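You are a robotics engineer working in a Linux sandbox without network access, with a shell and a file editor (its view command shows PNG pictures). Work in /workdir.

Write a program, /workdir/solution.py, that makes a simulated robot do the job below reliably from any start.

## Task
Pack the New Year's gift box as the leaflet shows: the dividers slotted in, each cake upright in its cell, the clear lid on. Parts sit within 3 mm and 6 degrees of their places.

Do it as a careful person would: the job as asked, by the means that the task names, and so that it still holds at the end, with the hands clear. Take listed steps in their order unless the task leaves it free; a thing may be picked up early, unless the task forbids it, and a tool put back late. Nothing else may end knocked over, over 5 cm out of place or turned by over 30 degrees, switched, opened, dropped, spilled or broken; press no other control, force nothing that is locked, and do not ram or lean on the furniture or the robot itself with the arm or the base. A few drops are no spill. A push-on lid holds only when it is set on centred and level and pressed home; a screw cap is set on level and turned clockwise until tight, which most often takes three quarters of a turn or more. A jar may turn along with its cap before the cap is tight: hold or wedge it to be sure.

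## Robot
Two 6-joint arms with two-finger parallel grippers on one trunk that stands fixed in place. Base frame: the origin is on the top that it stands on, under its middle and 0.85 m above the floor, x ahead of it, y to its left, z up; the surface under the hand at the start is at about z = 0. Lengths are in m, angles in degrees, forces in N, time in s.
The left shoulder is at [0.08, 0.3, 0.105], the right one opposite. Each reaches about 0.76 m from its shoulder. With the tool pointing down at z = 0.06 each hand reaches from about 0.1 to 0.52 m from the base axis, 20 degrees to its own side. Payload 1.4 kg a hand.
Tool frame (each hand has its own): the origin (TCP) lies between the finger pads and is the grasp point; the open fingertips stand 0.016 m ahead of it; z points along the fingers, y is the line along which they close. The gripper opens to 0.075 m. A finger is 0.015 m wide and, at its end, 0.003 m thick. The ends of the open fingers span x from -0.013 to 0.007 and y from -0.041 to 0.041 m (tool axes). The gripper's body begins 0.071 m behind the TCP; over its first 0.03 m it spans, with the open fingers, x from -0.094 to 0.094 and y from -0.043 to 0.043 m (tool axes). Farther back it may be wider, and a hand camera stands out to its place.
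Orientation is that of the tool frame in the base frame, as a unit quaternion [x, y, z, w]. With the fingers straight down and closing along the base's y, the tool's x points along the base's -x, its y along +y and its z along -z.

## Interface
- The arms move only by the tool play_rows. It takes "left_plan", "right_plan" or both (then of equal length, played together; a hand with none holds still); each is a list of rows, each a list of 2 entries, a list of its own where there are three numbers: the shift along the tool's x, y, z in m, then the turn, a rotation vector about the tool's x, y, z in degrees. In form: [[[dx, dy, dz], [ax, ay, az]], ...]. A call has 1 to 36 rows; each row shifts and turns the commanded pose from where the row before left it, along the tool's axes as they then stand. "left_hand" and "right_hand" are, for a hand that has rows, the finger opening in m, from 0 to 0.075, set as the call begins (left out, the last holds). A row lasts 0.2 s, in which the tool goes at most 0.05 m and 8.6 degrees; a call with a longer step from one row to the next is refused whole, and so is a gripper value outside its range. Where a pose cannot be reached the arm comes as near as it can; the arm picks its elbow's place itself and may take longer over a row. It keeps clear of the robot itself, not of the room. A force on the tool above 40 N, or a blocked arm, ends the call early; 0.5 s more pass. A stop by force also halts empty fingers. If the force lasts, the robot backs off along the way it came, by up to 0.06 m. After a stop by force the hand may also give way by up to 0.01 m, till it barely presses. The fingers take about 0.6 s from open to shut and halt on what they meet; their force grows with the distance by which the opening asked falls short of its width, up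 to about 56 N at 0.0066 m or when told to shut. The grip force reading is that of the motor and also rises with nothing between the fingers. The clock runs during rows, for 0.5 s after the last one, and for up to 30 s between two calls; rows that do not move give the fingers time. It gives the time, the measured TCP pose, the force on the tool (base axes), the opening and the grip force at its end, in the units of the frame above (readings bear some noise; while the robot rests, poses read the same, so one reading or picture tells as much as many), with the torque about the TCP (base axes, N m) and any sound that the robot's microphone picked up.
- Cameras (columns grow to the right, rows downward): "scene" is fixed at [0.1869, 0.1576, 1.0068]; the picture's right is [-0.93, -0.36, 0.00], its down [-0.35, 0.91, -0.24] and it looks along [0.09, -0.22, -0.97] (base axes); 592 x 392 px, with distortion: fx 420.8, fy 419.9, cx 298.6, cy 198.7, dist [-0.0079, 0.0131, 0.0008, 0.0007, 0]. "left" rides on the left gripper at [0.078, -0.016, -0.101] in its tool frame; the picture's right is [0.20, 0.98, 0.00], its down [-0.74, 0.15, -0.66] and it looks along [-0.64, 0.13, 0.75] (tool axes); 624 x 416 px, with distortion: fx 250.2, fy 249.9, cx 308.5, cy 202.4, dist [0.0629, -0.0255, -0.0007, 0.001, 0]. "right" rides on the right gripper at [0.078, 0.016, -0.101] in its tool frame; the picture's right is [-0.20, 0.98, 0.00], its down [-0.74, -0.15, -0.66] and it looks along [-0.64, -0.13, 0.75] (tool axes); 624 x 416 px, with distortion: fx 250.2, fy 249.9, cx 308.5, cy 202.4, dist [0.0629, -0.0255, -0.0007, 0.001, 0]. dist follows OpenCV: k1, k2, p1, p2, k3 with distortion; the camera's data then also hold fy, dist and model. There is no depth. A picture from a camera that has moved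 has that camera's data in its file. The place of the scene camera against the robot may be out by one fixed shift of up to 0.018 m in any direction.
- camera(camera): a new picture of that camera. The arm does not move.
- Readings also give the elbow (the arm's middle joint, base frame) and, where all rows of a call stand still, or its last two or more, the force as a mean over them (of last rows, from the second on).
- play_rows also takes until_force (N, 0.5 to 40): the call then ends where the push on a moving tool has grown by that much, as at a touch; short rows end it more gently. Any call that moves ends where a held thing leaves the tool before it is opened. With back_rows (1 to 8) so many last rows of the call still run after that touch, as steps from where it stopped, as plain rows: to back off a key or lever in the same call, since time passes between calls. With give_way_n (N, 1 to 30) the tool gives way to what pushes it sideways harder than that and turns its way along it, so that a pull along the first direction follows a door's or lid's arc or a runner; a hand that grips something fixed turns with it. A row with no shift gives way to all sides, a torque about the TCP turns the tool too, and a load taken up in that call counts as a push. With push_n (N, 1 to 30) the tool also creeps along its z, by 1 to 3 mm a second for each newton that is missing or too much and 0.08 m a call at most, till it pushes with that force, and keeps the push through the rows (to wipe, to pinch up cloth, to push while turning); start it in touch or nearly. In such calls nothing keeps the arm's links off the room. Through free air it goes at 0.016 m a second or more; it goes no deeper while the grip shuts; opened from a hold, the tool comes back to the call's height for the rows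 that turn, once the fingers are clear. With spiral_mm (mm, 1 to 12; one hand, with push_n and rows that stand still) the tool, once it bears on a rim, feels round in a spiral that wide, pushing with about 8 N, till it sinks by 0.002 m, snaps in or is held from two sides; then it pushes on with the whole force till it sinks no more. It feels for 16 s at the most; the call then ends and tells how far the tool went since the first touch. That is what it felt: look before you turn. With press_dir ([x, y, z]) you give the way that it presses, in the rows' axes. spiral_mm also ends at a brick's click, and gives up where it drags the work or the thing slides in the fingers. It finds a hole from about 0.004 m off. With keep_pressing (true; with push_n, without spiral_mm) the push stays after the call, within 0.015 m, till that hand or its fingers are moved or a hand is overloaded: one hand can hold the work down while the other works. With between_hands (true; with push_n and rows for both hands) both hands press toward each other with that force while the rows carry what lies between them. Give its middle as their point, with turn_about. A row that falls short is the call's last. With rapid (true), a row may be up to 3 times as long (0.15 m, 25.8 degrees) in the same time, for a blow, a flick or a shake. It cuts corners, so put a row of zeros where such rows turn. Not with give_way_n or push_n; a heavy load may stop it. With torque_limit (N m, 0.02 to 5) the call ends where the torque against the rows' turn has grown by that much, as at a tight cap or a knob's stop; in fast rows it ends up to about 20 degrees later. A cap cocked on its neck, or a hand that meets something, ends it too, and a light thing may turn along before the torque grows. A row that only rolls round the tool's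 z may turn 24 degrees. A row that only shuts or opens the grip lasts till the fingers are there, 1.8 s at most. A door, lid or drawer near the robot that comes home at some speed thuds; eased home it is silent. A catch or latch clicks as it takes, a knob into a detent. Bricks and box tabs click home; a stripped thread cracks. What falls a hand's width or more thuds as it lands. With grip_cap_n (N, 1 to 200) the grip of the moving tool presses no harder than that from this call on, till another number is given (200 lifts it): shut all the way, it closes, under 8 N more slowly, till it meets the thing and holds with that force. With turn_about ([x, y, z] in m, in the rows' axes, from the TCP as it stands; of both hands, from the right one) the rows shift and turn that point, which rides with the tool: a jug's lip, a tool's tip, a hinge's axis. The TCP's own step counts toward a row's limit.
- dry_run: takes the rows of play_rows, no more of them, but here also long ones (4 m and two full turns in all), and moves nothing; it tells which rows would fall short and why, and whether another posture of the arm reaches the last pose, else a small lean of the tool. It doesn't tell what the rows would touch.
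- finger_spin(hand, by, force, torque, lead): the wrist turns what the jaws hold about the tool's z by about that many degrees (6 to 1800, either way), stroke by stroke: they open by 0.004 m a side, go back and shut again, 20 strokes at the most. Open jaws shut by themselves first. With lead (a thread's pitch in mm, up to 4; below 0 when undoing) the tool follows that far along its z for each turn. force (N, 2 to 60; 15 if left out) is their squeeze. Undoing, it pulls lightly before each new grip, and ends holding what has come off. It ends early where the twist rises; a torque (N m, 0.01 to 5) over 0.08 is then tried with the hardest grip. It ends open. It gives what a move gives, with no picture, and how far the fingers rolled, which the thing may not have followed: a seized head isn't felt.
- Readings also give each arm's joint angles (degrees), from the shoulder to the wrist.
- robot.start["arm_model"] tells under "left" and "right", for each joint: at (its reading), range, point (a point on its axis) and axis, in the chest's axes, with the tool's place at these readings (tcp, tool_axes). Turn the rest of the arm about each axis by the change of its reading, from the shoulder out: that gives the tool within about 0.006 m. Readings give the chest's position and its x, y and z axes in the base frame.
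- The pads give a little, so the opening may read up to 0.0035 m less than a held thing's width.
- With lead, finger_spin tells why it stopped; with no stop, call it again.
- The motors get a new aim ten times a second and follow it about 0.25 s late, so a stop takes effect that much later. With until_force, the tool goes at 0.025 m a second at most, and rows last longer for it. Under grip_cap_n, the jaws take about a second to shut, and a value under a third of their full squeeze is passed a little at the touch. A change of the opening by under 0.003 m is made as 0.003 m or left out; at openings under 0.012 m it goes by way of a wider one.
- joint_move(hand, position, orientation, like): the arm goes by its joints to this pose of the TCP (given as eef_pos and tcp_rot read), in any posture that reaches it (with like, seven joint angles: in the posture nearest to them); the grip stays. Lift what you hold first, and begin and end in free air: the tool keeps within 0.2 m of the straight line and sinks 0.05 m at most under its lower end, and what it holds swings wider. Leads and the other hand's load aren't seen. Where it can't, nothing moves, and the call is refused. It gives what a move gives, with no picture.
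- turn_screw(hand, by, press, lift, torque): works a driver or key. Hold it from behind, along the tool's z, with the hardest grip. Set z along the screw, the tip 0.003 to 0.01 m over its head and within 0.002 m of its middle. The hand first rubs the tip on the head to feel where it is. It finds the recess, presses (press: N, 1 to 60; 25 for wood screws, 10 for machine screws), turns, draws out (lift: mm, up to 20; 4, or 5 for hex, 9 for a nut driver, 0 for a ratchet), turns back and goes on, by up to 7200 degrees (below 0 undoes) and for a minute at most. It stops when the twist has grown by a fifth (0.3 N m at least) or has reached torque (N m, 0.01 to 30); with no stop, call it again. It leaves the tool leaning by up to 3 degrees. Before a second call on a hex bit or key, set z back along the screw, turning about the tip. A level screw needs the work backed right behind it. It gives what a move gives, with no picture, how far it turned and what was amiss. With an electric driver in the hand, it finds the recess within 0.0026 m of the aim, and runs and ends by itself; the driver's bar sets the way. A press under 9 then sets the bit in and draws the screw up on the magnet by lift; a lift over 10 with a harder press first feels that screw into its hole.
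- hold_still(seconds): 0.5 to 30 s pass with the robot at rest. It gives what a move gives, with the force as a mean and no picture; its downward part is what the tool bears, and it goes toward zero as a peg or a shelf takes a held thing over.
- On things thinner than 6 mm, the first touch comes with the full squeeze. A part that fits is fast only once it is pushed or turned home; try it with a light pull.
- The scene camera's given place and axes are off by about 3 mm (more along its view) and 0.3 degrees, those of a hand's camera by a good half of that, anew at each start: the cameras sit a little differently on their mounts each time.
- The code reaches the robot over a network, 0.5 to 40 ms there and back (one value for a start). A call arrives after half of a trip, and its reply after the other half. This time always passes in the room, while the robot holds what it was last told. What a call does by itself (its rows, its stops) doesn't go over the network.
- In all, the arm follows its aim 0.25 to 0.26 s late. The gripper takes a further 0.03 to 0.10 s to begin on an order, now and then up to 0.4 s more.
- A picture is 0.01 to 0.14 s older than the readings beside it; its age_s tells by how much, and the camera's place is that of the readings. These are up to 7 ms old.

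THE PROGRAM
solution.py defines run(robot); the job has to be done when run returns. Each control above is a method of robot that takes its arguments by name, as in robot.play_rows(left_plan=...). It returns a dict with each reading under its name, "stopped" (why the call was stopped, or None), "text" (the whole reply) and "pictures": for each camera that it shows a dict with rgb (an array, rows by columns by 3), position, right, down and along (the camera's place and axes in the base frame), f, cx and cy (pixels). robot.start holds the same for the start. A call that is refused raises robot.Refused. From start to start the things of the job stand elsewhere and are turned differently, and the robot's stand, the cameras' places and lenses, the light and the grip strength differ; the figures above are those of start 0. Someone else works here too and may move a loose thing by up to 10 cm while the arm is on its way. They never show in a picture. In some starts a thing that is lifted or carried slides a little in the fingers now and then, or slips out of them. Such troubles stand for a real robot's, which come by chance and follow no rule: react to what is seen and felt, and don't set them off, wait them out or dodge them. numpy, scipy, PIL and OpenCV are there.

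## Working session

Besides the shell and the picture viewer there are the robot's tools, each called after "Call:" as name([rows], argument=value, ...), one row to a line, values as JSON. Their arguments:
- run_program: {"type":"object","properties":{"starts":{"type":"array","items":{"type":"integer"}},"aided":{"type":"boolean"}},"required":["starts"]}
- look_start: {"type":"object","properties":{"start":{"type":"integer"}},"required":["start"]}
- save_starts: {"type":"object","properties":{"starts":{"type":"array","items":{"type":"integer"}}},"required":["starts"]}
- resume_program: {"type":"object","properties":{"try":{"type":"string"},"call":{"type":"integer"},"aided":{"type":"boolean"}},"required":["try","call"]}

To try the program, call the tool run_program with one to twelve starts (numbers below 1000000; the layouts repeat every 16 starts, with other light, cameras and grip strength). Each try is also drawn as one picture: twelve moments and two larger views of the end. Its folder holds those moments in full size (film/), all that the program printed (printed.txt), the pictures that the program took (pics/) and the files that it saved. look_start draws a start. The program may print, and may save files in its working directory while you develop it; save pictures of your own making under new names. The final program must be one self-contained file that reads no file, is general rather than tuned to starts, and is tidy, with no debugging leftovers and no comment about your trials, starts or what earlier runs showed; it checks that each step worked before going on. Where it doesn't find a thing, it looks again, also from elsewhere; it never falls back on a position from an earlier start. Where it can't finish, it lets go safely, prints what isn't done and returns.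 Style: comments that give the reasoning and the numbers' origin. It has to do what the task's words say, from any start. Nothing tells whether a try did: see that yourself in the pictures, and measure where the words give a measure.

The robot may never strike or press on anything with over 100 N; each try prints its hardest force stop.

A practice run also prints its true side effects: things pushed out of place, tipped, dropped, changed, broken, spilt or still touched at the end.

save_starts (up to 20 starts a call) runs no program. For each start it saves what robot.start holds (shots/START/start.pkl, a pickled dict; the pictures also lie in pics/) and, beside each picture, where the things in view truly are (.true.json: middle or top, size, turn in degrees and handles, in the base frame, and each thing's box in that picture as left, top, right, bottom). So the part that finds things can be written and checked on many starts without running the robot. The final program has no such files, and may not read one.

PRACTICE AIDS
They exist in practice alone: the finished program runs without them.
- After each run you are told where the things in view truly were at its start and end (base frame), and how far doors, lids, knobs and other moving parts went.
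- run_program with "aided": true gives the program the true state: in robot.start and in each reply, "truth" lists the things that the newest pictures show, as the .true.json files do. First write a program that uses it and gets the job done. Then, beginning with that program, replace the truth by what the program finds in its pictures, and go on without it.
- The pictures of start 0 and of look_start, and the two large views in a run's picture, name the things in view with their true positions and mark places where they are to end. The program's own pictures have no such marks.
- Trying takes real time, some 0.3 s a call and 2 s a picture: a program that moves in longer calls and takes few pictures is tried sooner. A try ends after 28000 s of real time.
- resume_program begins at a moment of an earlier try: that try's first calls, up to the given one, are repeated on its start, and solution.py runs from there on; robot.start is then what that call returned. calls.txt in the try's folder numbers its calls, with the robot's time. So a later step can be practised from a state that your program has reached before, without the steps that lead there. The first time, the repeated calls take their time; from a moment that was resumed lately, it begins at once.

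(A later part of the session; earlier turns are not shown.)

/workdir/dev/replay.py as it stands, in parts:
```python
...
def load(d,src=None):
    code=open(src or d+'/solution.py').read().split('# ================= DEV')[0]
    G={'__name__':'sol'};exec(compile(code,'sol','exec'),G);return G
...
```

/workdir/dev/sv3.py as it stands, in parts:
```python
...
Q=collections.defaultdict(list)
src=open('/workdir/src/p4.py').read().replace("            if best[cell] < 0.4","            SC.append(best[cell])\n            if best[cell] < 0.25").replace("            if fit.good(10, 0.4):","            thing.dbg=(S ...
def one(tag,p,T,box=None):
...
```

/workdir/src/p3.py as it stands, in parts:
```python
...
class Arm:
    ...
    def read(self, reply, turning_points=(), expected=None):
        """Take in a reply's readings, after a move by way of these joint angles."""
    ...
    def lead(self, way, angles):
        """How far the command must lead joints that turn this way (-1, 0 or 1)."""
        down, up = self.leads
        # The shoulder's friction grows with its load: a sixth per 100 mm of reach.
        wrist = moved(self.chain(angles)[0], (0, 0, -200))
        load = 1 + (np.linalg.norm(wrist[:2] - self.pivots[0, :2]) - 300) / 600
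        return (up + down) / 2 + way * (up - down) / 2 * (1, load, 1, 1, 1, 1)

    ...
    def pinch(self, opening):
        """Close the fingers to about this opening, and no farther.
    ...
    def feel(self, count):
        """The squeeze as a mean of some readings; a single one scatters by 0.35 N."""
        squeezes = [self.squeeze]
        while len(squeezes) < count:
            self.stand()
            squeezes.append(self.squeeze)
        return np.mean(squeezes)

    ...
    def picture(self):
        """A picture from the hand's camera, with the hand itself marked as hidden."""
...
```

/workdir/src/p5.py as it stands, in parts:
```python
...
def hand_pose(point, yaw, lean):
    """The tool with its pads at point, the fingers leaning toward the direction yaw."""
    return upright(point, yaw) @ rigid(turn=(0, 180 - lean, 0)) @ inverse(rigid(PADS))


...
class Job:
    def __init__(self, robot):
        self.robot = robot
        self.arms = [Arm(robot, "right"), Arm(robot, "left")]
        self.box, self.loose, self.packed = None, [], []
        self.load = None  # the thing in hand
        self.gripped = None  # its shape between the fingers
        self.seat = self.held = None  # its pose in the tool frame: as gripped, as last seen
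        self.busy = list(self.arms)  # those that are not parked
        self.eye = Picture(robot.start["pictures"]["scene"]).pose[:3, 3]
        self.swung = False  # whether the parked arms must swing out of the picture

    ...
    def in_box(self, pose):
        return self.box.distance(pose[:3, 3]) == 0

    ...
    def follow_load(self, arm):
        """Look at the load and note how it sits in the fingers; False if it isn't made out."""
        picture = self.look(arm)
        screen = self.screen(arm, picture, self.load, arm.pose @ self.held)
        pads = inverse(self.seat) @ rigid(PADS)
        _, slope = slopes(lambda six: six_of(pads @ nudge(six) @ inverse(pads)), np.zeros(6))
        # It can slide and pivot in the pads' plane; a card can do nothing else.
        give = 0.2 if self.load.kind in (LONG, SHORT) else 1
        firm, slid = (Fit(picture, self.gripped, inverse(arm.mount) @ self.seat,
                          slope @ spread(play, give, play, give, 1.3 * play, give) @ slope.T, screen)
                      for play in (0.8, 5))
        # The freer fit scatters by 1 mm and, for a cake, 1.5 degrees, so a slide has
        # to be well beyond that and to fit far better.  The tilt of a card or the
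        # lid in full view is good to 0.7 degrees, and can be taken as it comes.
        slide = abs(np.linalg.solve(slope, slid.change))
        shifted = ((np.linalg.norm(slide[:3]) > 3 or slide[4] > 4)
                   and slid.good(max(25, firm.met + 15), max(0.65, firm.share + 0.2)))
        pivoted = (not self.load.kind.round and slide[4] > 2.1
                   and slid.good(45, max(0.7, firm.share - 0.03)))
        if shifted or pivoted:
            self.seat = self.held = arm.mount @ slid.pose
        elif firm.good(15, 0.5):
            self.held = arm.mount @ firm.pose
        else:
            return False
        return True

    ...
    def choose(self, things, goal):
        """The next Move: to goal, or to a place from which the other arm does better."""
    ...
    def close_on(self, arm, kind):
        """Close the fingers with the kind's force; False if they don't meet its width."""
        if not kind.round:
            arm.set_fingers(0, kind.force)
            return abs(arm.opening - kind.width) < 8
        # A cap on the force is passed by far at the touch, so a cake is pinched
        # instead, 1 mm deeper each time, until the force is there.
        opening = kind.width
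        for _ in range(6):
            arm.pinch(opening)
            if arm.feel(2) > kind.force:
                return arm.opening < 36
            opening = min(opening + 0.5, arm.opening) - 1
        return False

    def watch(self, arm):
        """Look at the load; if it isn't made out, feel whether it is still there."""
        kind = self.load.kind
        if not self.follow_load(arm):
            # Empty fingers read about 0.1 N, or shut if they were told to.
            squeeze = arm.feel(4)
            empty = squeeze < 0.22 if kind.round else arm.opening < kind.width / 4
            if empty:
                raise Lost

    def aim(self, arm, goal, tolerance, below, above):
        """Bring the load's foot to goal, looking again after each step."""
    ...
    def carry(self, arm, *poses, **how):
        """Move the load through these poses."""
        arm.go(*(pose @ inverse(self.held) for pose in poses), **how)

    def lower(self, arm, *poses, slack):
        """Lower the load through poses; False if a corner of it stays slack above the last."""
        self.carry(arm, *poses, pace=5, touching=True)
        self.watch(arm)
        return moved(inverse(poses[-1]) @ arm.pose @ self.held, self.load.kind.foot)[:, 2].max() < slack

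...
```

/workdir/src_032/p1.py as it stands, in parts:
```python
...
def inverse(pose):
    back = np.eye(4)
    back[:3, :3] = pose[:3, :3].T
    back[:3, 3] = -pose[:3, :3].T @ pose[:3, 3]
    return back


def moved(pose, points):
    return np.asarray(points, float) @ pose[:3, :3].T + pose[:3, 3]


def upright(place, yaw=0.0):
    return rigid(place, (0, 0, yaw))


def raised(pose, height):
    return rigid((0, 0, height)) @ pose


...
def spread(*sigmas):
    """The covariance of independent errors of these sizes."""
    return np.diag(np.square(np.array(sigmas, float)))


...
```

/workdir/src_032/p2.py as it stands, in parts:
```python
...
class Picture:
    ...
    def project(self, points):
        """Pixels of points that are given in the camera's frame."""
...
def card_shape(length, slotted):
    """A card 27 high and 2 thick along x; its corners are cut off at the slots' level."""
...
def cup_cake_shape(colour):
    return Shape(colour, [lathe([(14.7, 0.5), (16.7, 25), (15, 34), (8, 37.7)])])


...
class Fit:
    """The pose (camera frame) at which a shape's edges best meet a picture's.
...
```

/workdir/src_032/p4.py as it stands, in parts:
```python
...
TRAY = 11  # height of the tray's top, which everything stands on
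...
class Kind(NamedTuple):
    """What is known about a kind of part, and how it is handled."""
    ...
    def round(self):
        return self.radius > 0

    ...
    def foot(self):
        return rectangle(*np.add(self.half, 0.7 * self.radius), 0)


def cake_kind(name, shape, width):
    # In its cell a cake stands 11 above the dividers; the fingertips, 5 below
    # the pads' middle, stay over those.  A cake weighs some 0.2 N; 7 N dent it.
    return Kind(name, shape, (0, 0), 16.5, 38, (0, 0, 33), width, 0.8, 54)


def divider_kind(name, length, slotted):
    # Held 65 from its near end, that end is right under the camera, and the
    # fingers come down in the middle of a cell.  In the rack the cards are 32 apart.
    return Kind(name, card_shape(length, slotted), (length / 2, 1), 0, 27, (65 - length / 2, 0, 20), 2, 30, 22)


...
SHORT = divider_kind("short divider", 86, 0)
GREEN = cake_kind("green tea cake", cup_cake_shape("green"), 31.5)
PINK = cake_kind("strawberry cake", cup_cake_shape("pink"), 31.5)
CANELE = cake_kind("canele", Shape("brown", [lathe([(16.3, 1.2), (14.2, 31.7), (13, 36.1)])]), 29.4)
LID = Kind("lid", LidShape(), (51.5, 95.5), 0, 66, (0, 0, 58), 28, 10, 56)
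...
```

```bash
cd /workdir; cat > dev/grips.py <<'E'
"""grips.py PREFIX... : cake pinches: orders, openings, squeezes"""
import pickle,glob,sys,numpy as np,re
rows=[]
for f in sorted(sum([glob.glob(f'/workdir/runs/{a}*/log.pkl') for a in sys.argv[1:] if a!='v'],[])):
    s,log=pickle.load(open(f,'rb'))
    lost=[int(l.split()[0]) for l in open(f[:-7]+'printed.txt') if re.match(r'\d+ lost',l)]
    i=0;G=[]
    while i<len(log):
        n,k,r=log[i]
        side=[x for x in('left','right') if x+'_hand' in k]
        if n=='play_rows' and side and isinstance(r,dict) and 26<1000*k[side[0]+'_hand']<36 and 'grip_cap_n' in k:
            sd=side[0];seq=[]
            j=i
            while j<len(log):
                n2,k2,r2=log[j]
                if n2=='play_rows' and k2.get(sd+'_hand',0)*1000>37.6 and len(seq)>1 and any(len(log[m][1].get(sd+'_plan',[]))>2 for m in range(i,j)): break
                if isinstance(r2,dict) and sd+'_opening' in r2: seq.append((j+1,k2.get(sd+'_hand'),1000*r2[sd+'_opening'],r2[sd+'_grip_force']))
                j+=1
            last=max(m for m,q in enumerate(seq) if q[1] is not None)
            hold=seq[last:]
            p=np.array(r[sd+'_eef_pos'])
            T=[t for nn,kk,rr in log[max(0,i-6):i] if isinstance(rr,dict) for t in rr.get('truth',[]) if 'cake' in t['name'] or 'canele' in t['name']]
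            name=min(T,key=lambda t:np.linalg.norm(np.array(t['centre'][:2])-p[:2]))['name'] if T else '?'
            L=any(i<l<=j+1 for l in lost)
            G.append((name[0],sum(q[1] is not None for q in seq),hold[0][2],np.mean([q[3] for q in hold[:3]]),np.median([q[3] for q in hold[3:]] or [0]),max(q[3] for q in seq),L,i))
            i=j
        i+=1
    rows+=G
    if 'v' in sys.argv: print(f[14:-8],' '.join('%s%d:%.1f/%.1f%s'%(g[0],(g[1]+1)//3,g[2],g[3] if g[6] else g[4],'!' if g[6] else '') for g in G))
for c in 'gsc':
    A=np.array([g[1:7] for g in rows if g[0]==c],float)
    print(c,len(A),'pinches %.2f'%((A[:,0].mean()+1)/3),'open',np.percentile(A[:,1],[0,10,50,90,100]).round(1),'held',np.percentile(A[A[:,5]==0,3],[0,10,50,90,100]).round(1),'max',A[:,4].max(),'lost',int(A[:,5].sum()))
E
python3 dev/grips.py 031 032 033 v
```

```text
031_start105 g2:30.2/1.5 c2:28.8/2.5 s4:29.5/1.6 c2:28.8/0.9 c3:37.4/0.0 s1:31.3/1.1 c2:37.4/0.0 g3:30.2/1.2
031_start106 g2:30.4/1.1 c1:29.3/1.4 s3:29.9/1.2 c2:37.4/0.0 c2:37.6/0.0 s2:30.8/0.8 c3:37.4/0.0 g3:30.6/1.5
031_start107 g2:30.3/1.5 c1:29.2/1.4 s3:30.3/1.3 c2:37.7/0.0 c2:28.9/1.5 s2:31.1/1.4 c2:37.4/0.0 g2:31.4/1.1
031_start108 g2:31.3/1.0 c1:29.2/1.2 s3:30.2/1.1 c2:37.4/0.0 c2:37.4/0.0 s2:31.3/0.8 c2:37.1/0.0 g2:31.3/0.9
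031_start109 g1:31.2/1.3 c2:37.6/0.0 s1:32.1/0.8 c1:29.3/1.1 c3:37.1/0.0 s2:30.4/1.4 c2:37.3/0.0 g2:31.3/1.6
031_start110 g1:31.2/0.8 c1:29.3/1.4 s3:30.2/1.2 c1:29.3/1.0 c2:37.5/0.0 s2:30.5/1.6 c2:37.5/0.0 g1:31.2/1.1
031_start111 g2:31.2/0.9 c1:29.1/1.1 s3:30.1/1.1 c2:37.5/0.0 c3:37.2/0.0 s2:31.4/1.2 c2:37.3/0.0 c1:29.1/0.9 g3:30.5/1.6
031_start112 g2:31.1/1.2 c1:29.3/2.1 s3:30.2/1.1 c1:29.1/0.8 c2:37.4/0.0 s3:30.4/1.1 c2:37.4/0.0 g2:31.4/0.9
032_start113 g2:31.2/1.0 c2:37.7/0.0 s3:30.4/1.1 c2:37.4/0.0 c3:37.4/0.0 s3:30.7/1.6 c3:37.2/0.0 g1:31.7/0.9
032_start114 g3:30.6/1.4 c1:29.2/1.3 s3:30.1/1.1 c2:37.5/0.0 c1:29.2/0.8! s2:31.3/1.1 c2:37.5/0.0 g3:30.6/1.1
032_start115 g2:31.0/1.1 c1:29.1/0.8 s3:30.4/1.1 c2:37.8/0.0 c2:37.8/0.0 s2:31.0/1.3 c2:37.4/0.0 g2:31.0/1.4
032_start116 g2:31.2/0.7 c2:37.6/0.0 s3:30.1/1.2 c2:29.0/1.1 c1:29.1/1.3 s3:30.4/1.4 c2:28.8/1.4 g2:31.3/0.7
032_start117 g4:29.7/1.9 c2:29.0/1.7 s3:29.7/1.1 c2:37.4/0.0 c2:37.4/0.0 s1:31.1/0.7! s3:30.4/1.4 c2:37.4/0.0 g5:29.4/1.4
032_start118 g2:31.0/1.1 c1:29.1/1.0 s2:31.3/1.1 c1:29.1/1.2 c2:37.5/0.0 s2:31.0/0.8 c3:36.9/0.0 g2:30.4/1.5
032_start119 g2:31.3/1.0 c1:29.2/0.6 s3:30.2/1.1 c2:37.4/0.0 c2:37.4/0.0 s3:30.6/1.4 c3:37.1/0.0 g2:31.0/0.9
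032_start120 g2:30.4/1.6 c1:29.0/1.2 s3:30.1/0.9 c2:37.4/0.0 c2:28.7/3.1 s3:30.1/1.4 c2:37.4/0.0 g2:31.1/0.8
032_start121 g3:30.5/1.4 c2:28.9/1.7 s2:30.8/0.8 c2:28.9/1.0 c2:37.3/0.0 s1:31.3/0.9 c2:37.5/0.0 g2:31.3/1.1
032_start122 g1:32.0/0.5 c2:37.4/0.0 s2:31.0/0.8 c2:37.3/0.0 c2:37.6/0.0 s2:31.0/1.1 c3:37.4/0.0 g3:30.4/1.2
032_start123 g3:30.4/1.5 c2:28.8/3.2 s3:30.1/1.4 c2:29.0/0.9 c2:37.6/0.0 s1:31.8/0.7 c3:37.5/0.0 g3:30.6/1.4 g2:31.0/1.4
032_start124 g2:31.2/1.1 c2:28.8/1.4 s2:31.2/0.9 c2:28.8/3.0 c2:37.2/0.0 s2:31.2/1.0 c2:37.2/0.0 g1:32.0/0.6
033_start124 g1:31.2/1.2 c1:29.2/1.3 c2:28.8/2.6 s3:30.4/1.6 c1:29.2/1.1 c2:37.2/0.0 s2:31.2/1.1 s1:31.2/1.0 c2:37.2/0.0 g2:31.2/1.2
033_start125 g1:31.3/0.8 c2:37.6/0.0 c2:28.9/1.4 s3:30.3/1.1 c2:37.6/0.0 c3:37.2/0.0 s3:30.4/1.4 c2:37.2/0.0 g3:30.4/0.8! g2:31.3/0.7! g1:32.1/0.6! g2:31.1/0.6! g3:30.4/1.2
g 49 pinches 2.14 open [29.4 30.4 31.1 31.4 32.1] held [0.5 0.8 1.2 1.5 2. ] max 2.3 lost 4
s 46 pinches 2.41 open [29.5 30.1 30.4 31.3 32.1] held [0.6 0.8 1.1 1.4 1.6] max 2.3 lost 1
c 91 pinches 2.11 open [28.7 28.9 37.2 37.6 37.8] held [0.  0.  0.  1.5 3.2] max 3.9 lost 1
```

```bash
cd /workdir; cp -r src src_033; python3 - <<'E'
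import re
def sub(f,a,b):
    s=open(f).read(); assert s.count(a)==1,(f,a,s.count(a)); open(f,'w').write(s.replace(a,b))
sub('src/p4.py','''    # In its cell a cake stands 11 above the dividers; the fingertips, 5 below
    # the pads' middle, stay over those.  A cake weighs some 0.2 N; 7 N dent it.
    return Kind(name, shape, (0, 0), 16.5, 38, (0, 0, 33), width, 0.8, 54)
''','''    # In its cell a cake stands 11 above the dividers; the fingertips, 5 below
    # the pads' middle, stay over those.  Its tapering top needs a squeeze of
    # 0.8 N to be lifted, and gets half as much again; 7 N would dent it.
    return Kind(name, shape, (0, 0), 16.5, 38, (0, 0, 33), width, 1.2, 54)
''')
sub('src/p4.py','''    return Kind(name, card_shape(length, slotted), (length / 2, 1), 0, 27, (65 - length / 2, 0, 20), 2, 30, 22)
''','''    grip = (65 - length / 2, 0, 20)
    return Kind(name, card_shape(length, slotted), (length / 2, 1), 0, 27, grip, 2, 30, 22)
''')
sub('src/p4.py','cup_cake_shape("green"), 31.5)','cup_cake_shape("green"), 30.3)')
sub('src/p4.py','cup_cake_shape("pink"), 31.5)','cup_cake_shape("pink"), 30.3)')
sub('src/p4.py','(13, 36.1)])]), 29.4)','(13, 36.1)])]), 29.1)')
sub('src/p5.py','''        opening = kind.width
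        for _ in range(6):
            arm.pinch(opening)
            if arm.feel(2) > kind.force:
''','''        opening = kind.width
        force = min(kind.force + 0.5 * self.slips, 2.3)  # at most a third of what dents it
        for _ in range(6):
            arm.pinch(opening)
            if arm.feel(2) > force:
''')
sub('src/p5.py','''            if empty:
                raise Lost
''','''            if empty:
                self.slips += kind.round
                raise Lost
''')
sub('src/p5.py','''        self.busy = list(self.arms)  # those that are not parked
''','''        self.slips = 0  # how many cakes have slipped out of the fingers
        self.busy = list(self.arms)  # those that are not parked
''')
E
awk 'length>100{print FILENAME":"FNR": "length": "$0}' src/p[1-5].py
```

```text
src/p2.py:282: 101:                 self.change = self.change - self.covariance @ (weighted @ miss + prior @ self.change)
src/p3.py:227: 103:             ready, done = (angles + self.lead(way, angles) for angles in (taken_up, taken_up + travel))
src/p3.py:339: 102:     return fingers + [np.array([(x, y, z) for x in (7, -20) for y in (-50, 50) for z in (-62, -100)])]
src/p4.py:96: 101:             pixels = picture.project(moved(inverse(picture.pose), self.grid + (0, 0, TRAY + height)))
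src/p5.py:101: 107:         goals = [upright(foot, outward * turn) @ hand_pose((reach, 0, 140), 0, 0) for turn, reach in stops]
src/p5.py:216: 101:                           slope @ spread(play, give, play, give, 1.3 * play, give) @ slope.T, screen)
src/p5.py:368: 102:             level = -below < off[:, 2].min() and off[:, 2].max() < above and abs(turn[:2]).max() < 3.5
src/p5.py:386: 104:         return moved(inverse(poses[-1]) @ arm.pose @ self.held, self.load.kind.foot)[:, 2].max() < slack
src/p5.py:418: 105:         if not (self.aim(arm, raised(goal, 34), 2, 5, 6) and self.lower(arm, raised(goal, 16), slack=6)):
src/p5.py:429: 102:         return self.aim(arm, raised(goal, 22), 2, 5, 6) and self.lower(arm, raised(goal, -1), slack=7)
src/p5.py:443: 101:                 self.carry(arm, raised(start, lift / 2), raised(start, lift), pace=10, touching=True)
src/p5.py:490: 106:                 move = self.choose([thing for thing in things if self.in_box(thing.pose)] or things, goal)
```

```bash
cd /workdir; python3 - <<'E'
def sub(f,a,b):
    s=open(f).read(); assert s.count(a)==1,(f,a,s.count(a)); open(f,'w').write(s.replace(a,b))
sub('src/p2.py','''                self.change = self.change - self.covariance @ (weighted @ miss + prior @ self.change)
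''','''                pull = weighted @ miss + prior @ self.change
                self.change = self.change - self.covariance @ pull
''')
sub('src/p3.py','''            ready, done = (angles + self.lead(way, angles) for angles in (taken_up, taken_up + travel))
''','''            ready, done = (end + self.lead(way, end) for end in (taken_up, taken_up + travel))
''')
sub('src/p3.py','''    return fingers + [np.array([(x, y, z) for x in (7, -20) for y in (-50, 50) for z in (-62, -100)])]
''','''    return fingers + [np.array(list(product((7, -20), (-50, 50), (-62, -100))))]
''')
sub('src/p4.py','''            pixels = picture.project(moved(inverse(picture.pose), self.grid + (0, 0, TRAY + height)))
''','''            points = self.grid + (0, 0, TRAY + height)
            pixels = picture.project(moved(inverse(picture.pose), points))
''')
sub('src/p5.py','''        goals = [upright(foot, outward * turn) @ hand_pose((reach, 0, 140), 0, 0) for turn, reach in stops]
''','''        goals = [upright(foot, outward * turn) @ hand_pose((reach, 0, 140), 0, 0)
                 for turn, reach in stops]
''')
sub('src/p5.py','''        firm, slid = (Fit(picture, self.gripped, inverse(arm.mount) @ self.seat,
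                          slope @ spread(play, give, play, give, 1.3 * play, give) @ slope.T, screen)
                      for play in (0.8, 5))
''','''        doubts = (spread(play, give, play, give, 1.3 * play, give) for play in (0.8, 5))
        firm, slid = (Fit(picture, self.gripped, inverse(arm.mount) @ self.seat,
                          slope @ doubt @ slope.T, screen) for doubt in doubts)
''')
sub('src/p5.py','''            level = -below < off[:, 2].min() and off[:, 2].max() < above and abs(turn[:2]).max() < 3.5
''','''            level = (-below < off[:, 2].min() and off[:, 2].max() < above
                     and abs(turn[:2]).max() < 3.5)
''')
sub('src/p5.py','''        return moved(inverse(poses[-1]) @ arm.pose @ self.held, self.load.kind.foot)[:, 2].max() < slack
''','''        foot = moved(inverse(poses[-1]) @ arm.pose @ self.held, self.load.kind.foot)
        return foot[:, 2].max() < slack
''')
sub('src/p5.py','''        if not (self.aim(arm, raised(goal, 34), 2, 5, 6) and self.lower(arm, raised(goal, 16), slack=6)):
''','''        if not (self.aim(arm, raised(goal, 34), 2, 5, 6)
                and self.lower(arm, raised(goal, 16), slack=6)):
''')
sub('src/p5.py','''        return self.aim(arm, raised(goal, 22), 2, 5, 6) and self.lower(arm, raised(goal, -1), slack=7)
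''','''        return (self.aim(arm, raised(goal, 22), 2, 5, 6)
                and self.lower(arm, raised(goal, -1), slack=7))
''')
sub('src/p5.py','''                self.carry(arm, raised(start, lift / 2), raised(start, lift), pace=10, touching=True)
''','''                self.carry(arm, raised(start, lift / 2), raised(start, lift),
                           pace=10, touching=True)
''')
sub('src/p5.py','''                move = self.choose([thing for thing in things if self.in_box(thing.pose)] or things, goal)
''','''                astray = [thing for thing in things if self.in_box(thing.pose)]
                move = self.choose(astray or things, goal)
''')
E
awk 'length>100{print FILENAME":"FNR": "length": "$0}' src/p[1-5].py; ./build.sh; cat dev/moves.py; python3 dev/moves.py 030 031 032 033
```

```text
"""moves.py PREFIX: things that jumped while standing on the tray, and slides of held things"""
import pickle,glob,sys,numpy as np
for f in sorted(sum([glob.glob(f'/workdir/runs/{a}*/log.pkl') for a in sys.argv[1:]],[])):
    s,log=pickle.load(open(f,'rb'))
    if not s.get('truth'): continue
    known=[(t['name'],np.array(t['centre'])) for t in s['truth']];out=[]
    for i,(n,k,r) in enumerate(log):
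        if isinstance(r,str): continue
        for t in r.get('truth',[]):
            if any(w in t['name'] for w in('divider','cake','canele','box lid')) and t.get('foot_top_z',[1])[0]<.0115:
                c=np.array(t['centre']);d=min([np.linalg.norm((c-p)[:2]) for m,p in known if m==t['name']] or [0])
                if d>.008: known.append((t['name'],c));out.append(f"{i+1}:{t['name'][:7]}{t['centre']} tilt{t.get('tilt')}")
    if out: print(f[14:-8],len(log),*out[:4])
030_start101 482 296:gift bo[0.46, 0.099, 0.044] tilt0
030_start102 450 166:gift bo[0.473, 0.066, 0.044] tilt0
030_start104 485 370:green t[0.471, 0.048, 0.03] tilt0
031_start108 473 317:strawbe[0.283, 0.101, 0.03] tilt0
031_start112 488 133:green t[0.278, 0.024, 0.03] tilt0
032_start117 550 459:green t[0.519, -0.138, 0.03] tilt0
032_start120 463 275:gift bo[0.435, 0.135, 0.044] tilt0
032_start121 453 194:canele[0.315, 0.153, 0.03] tilt0
033_start125 878 638:green t[0.468, -0.092, 0.03] tilt0
```

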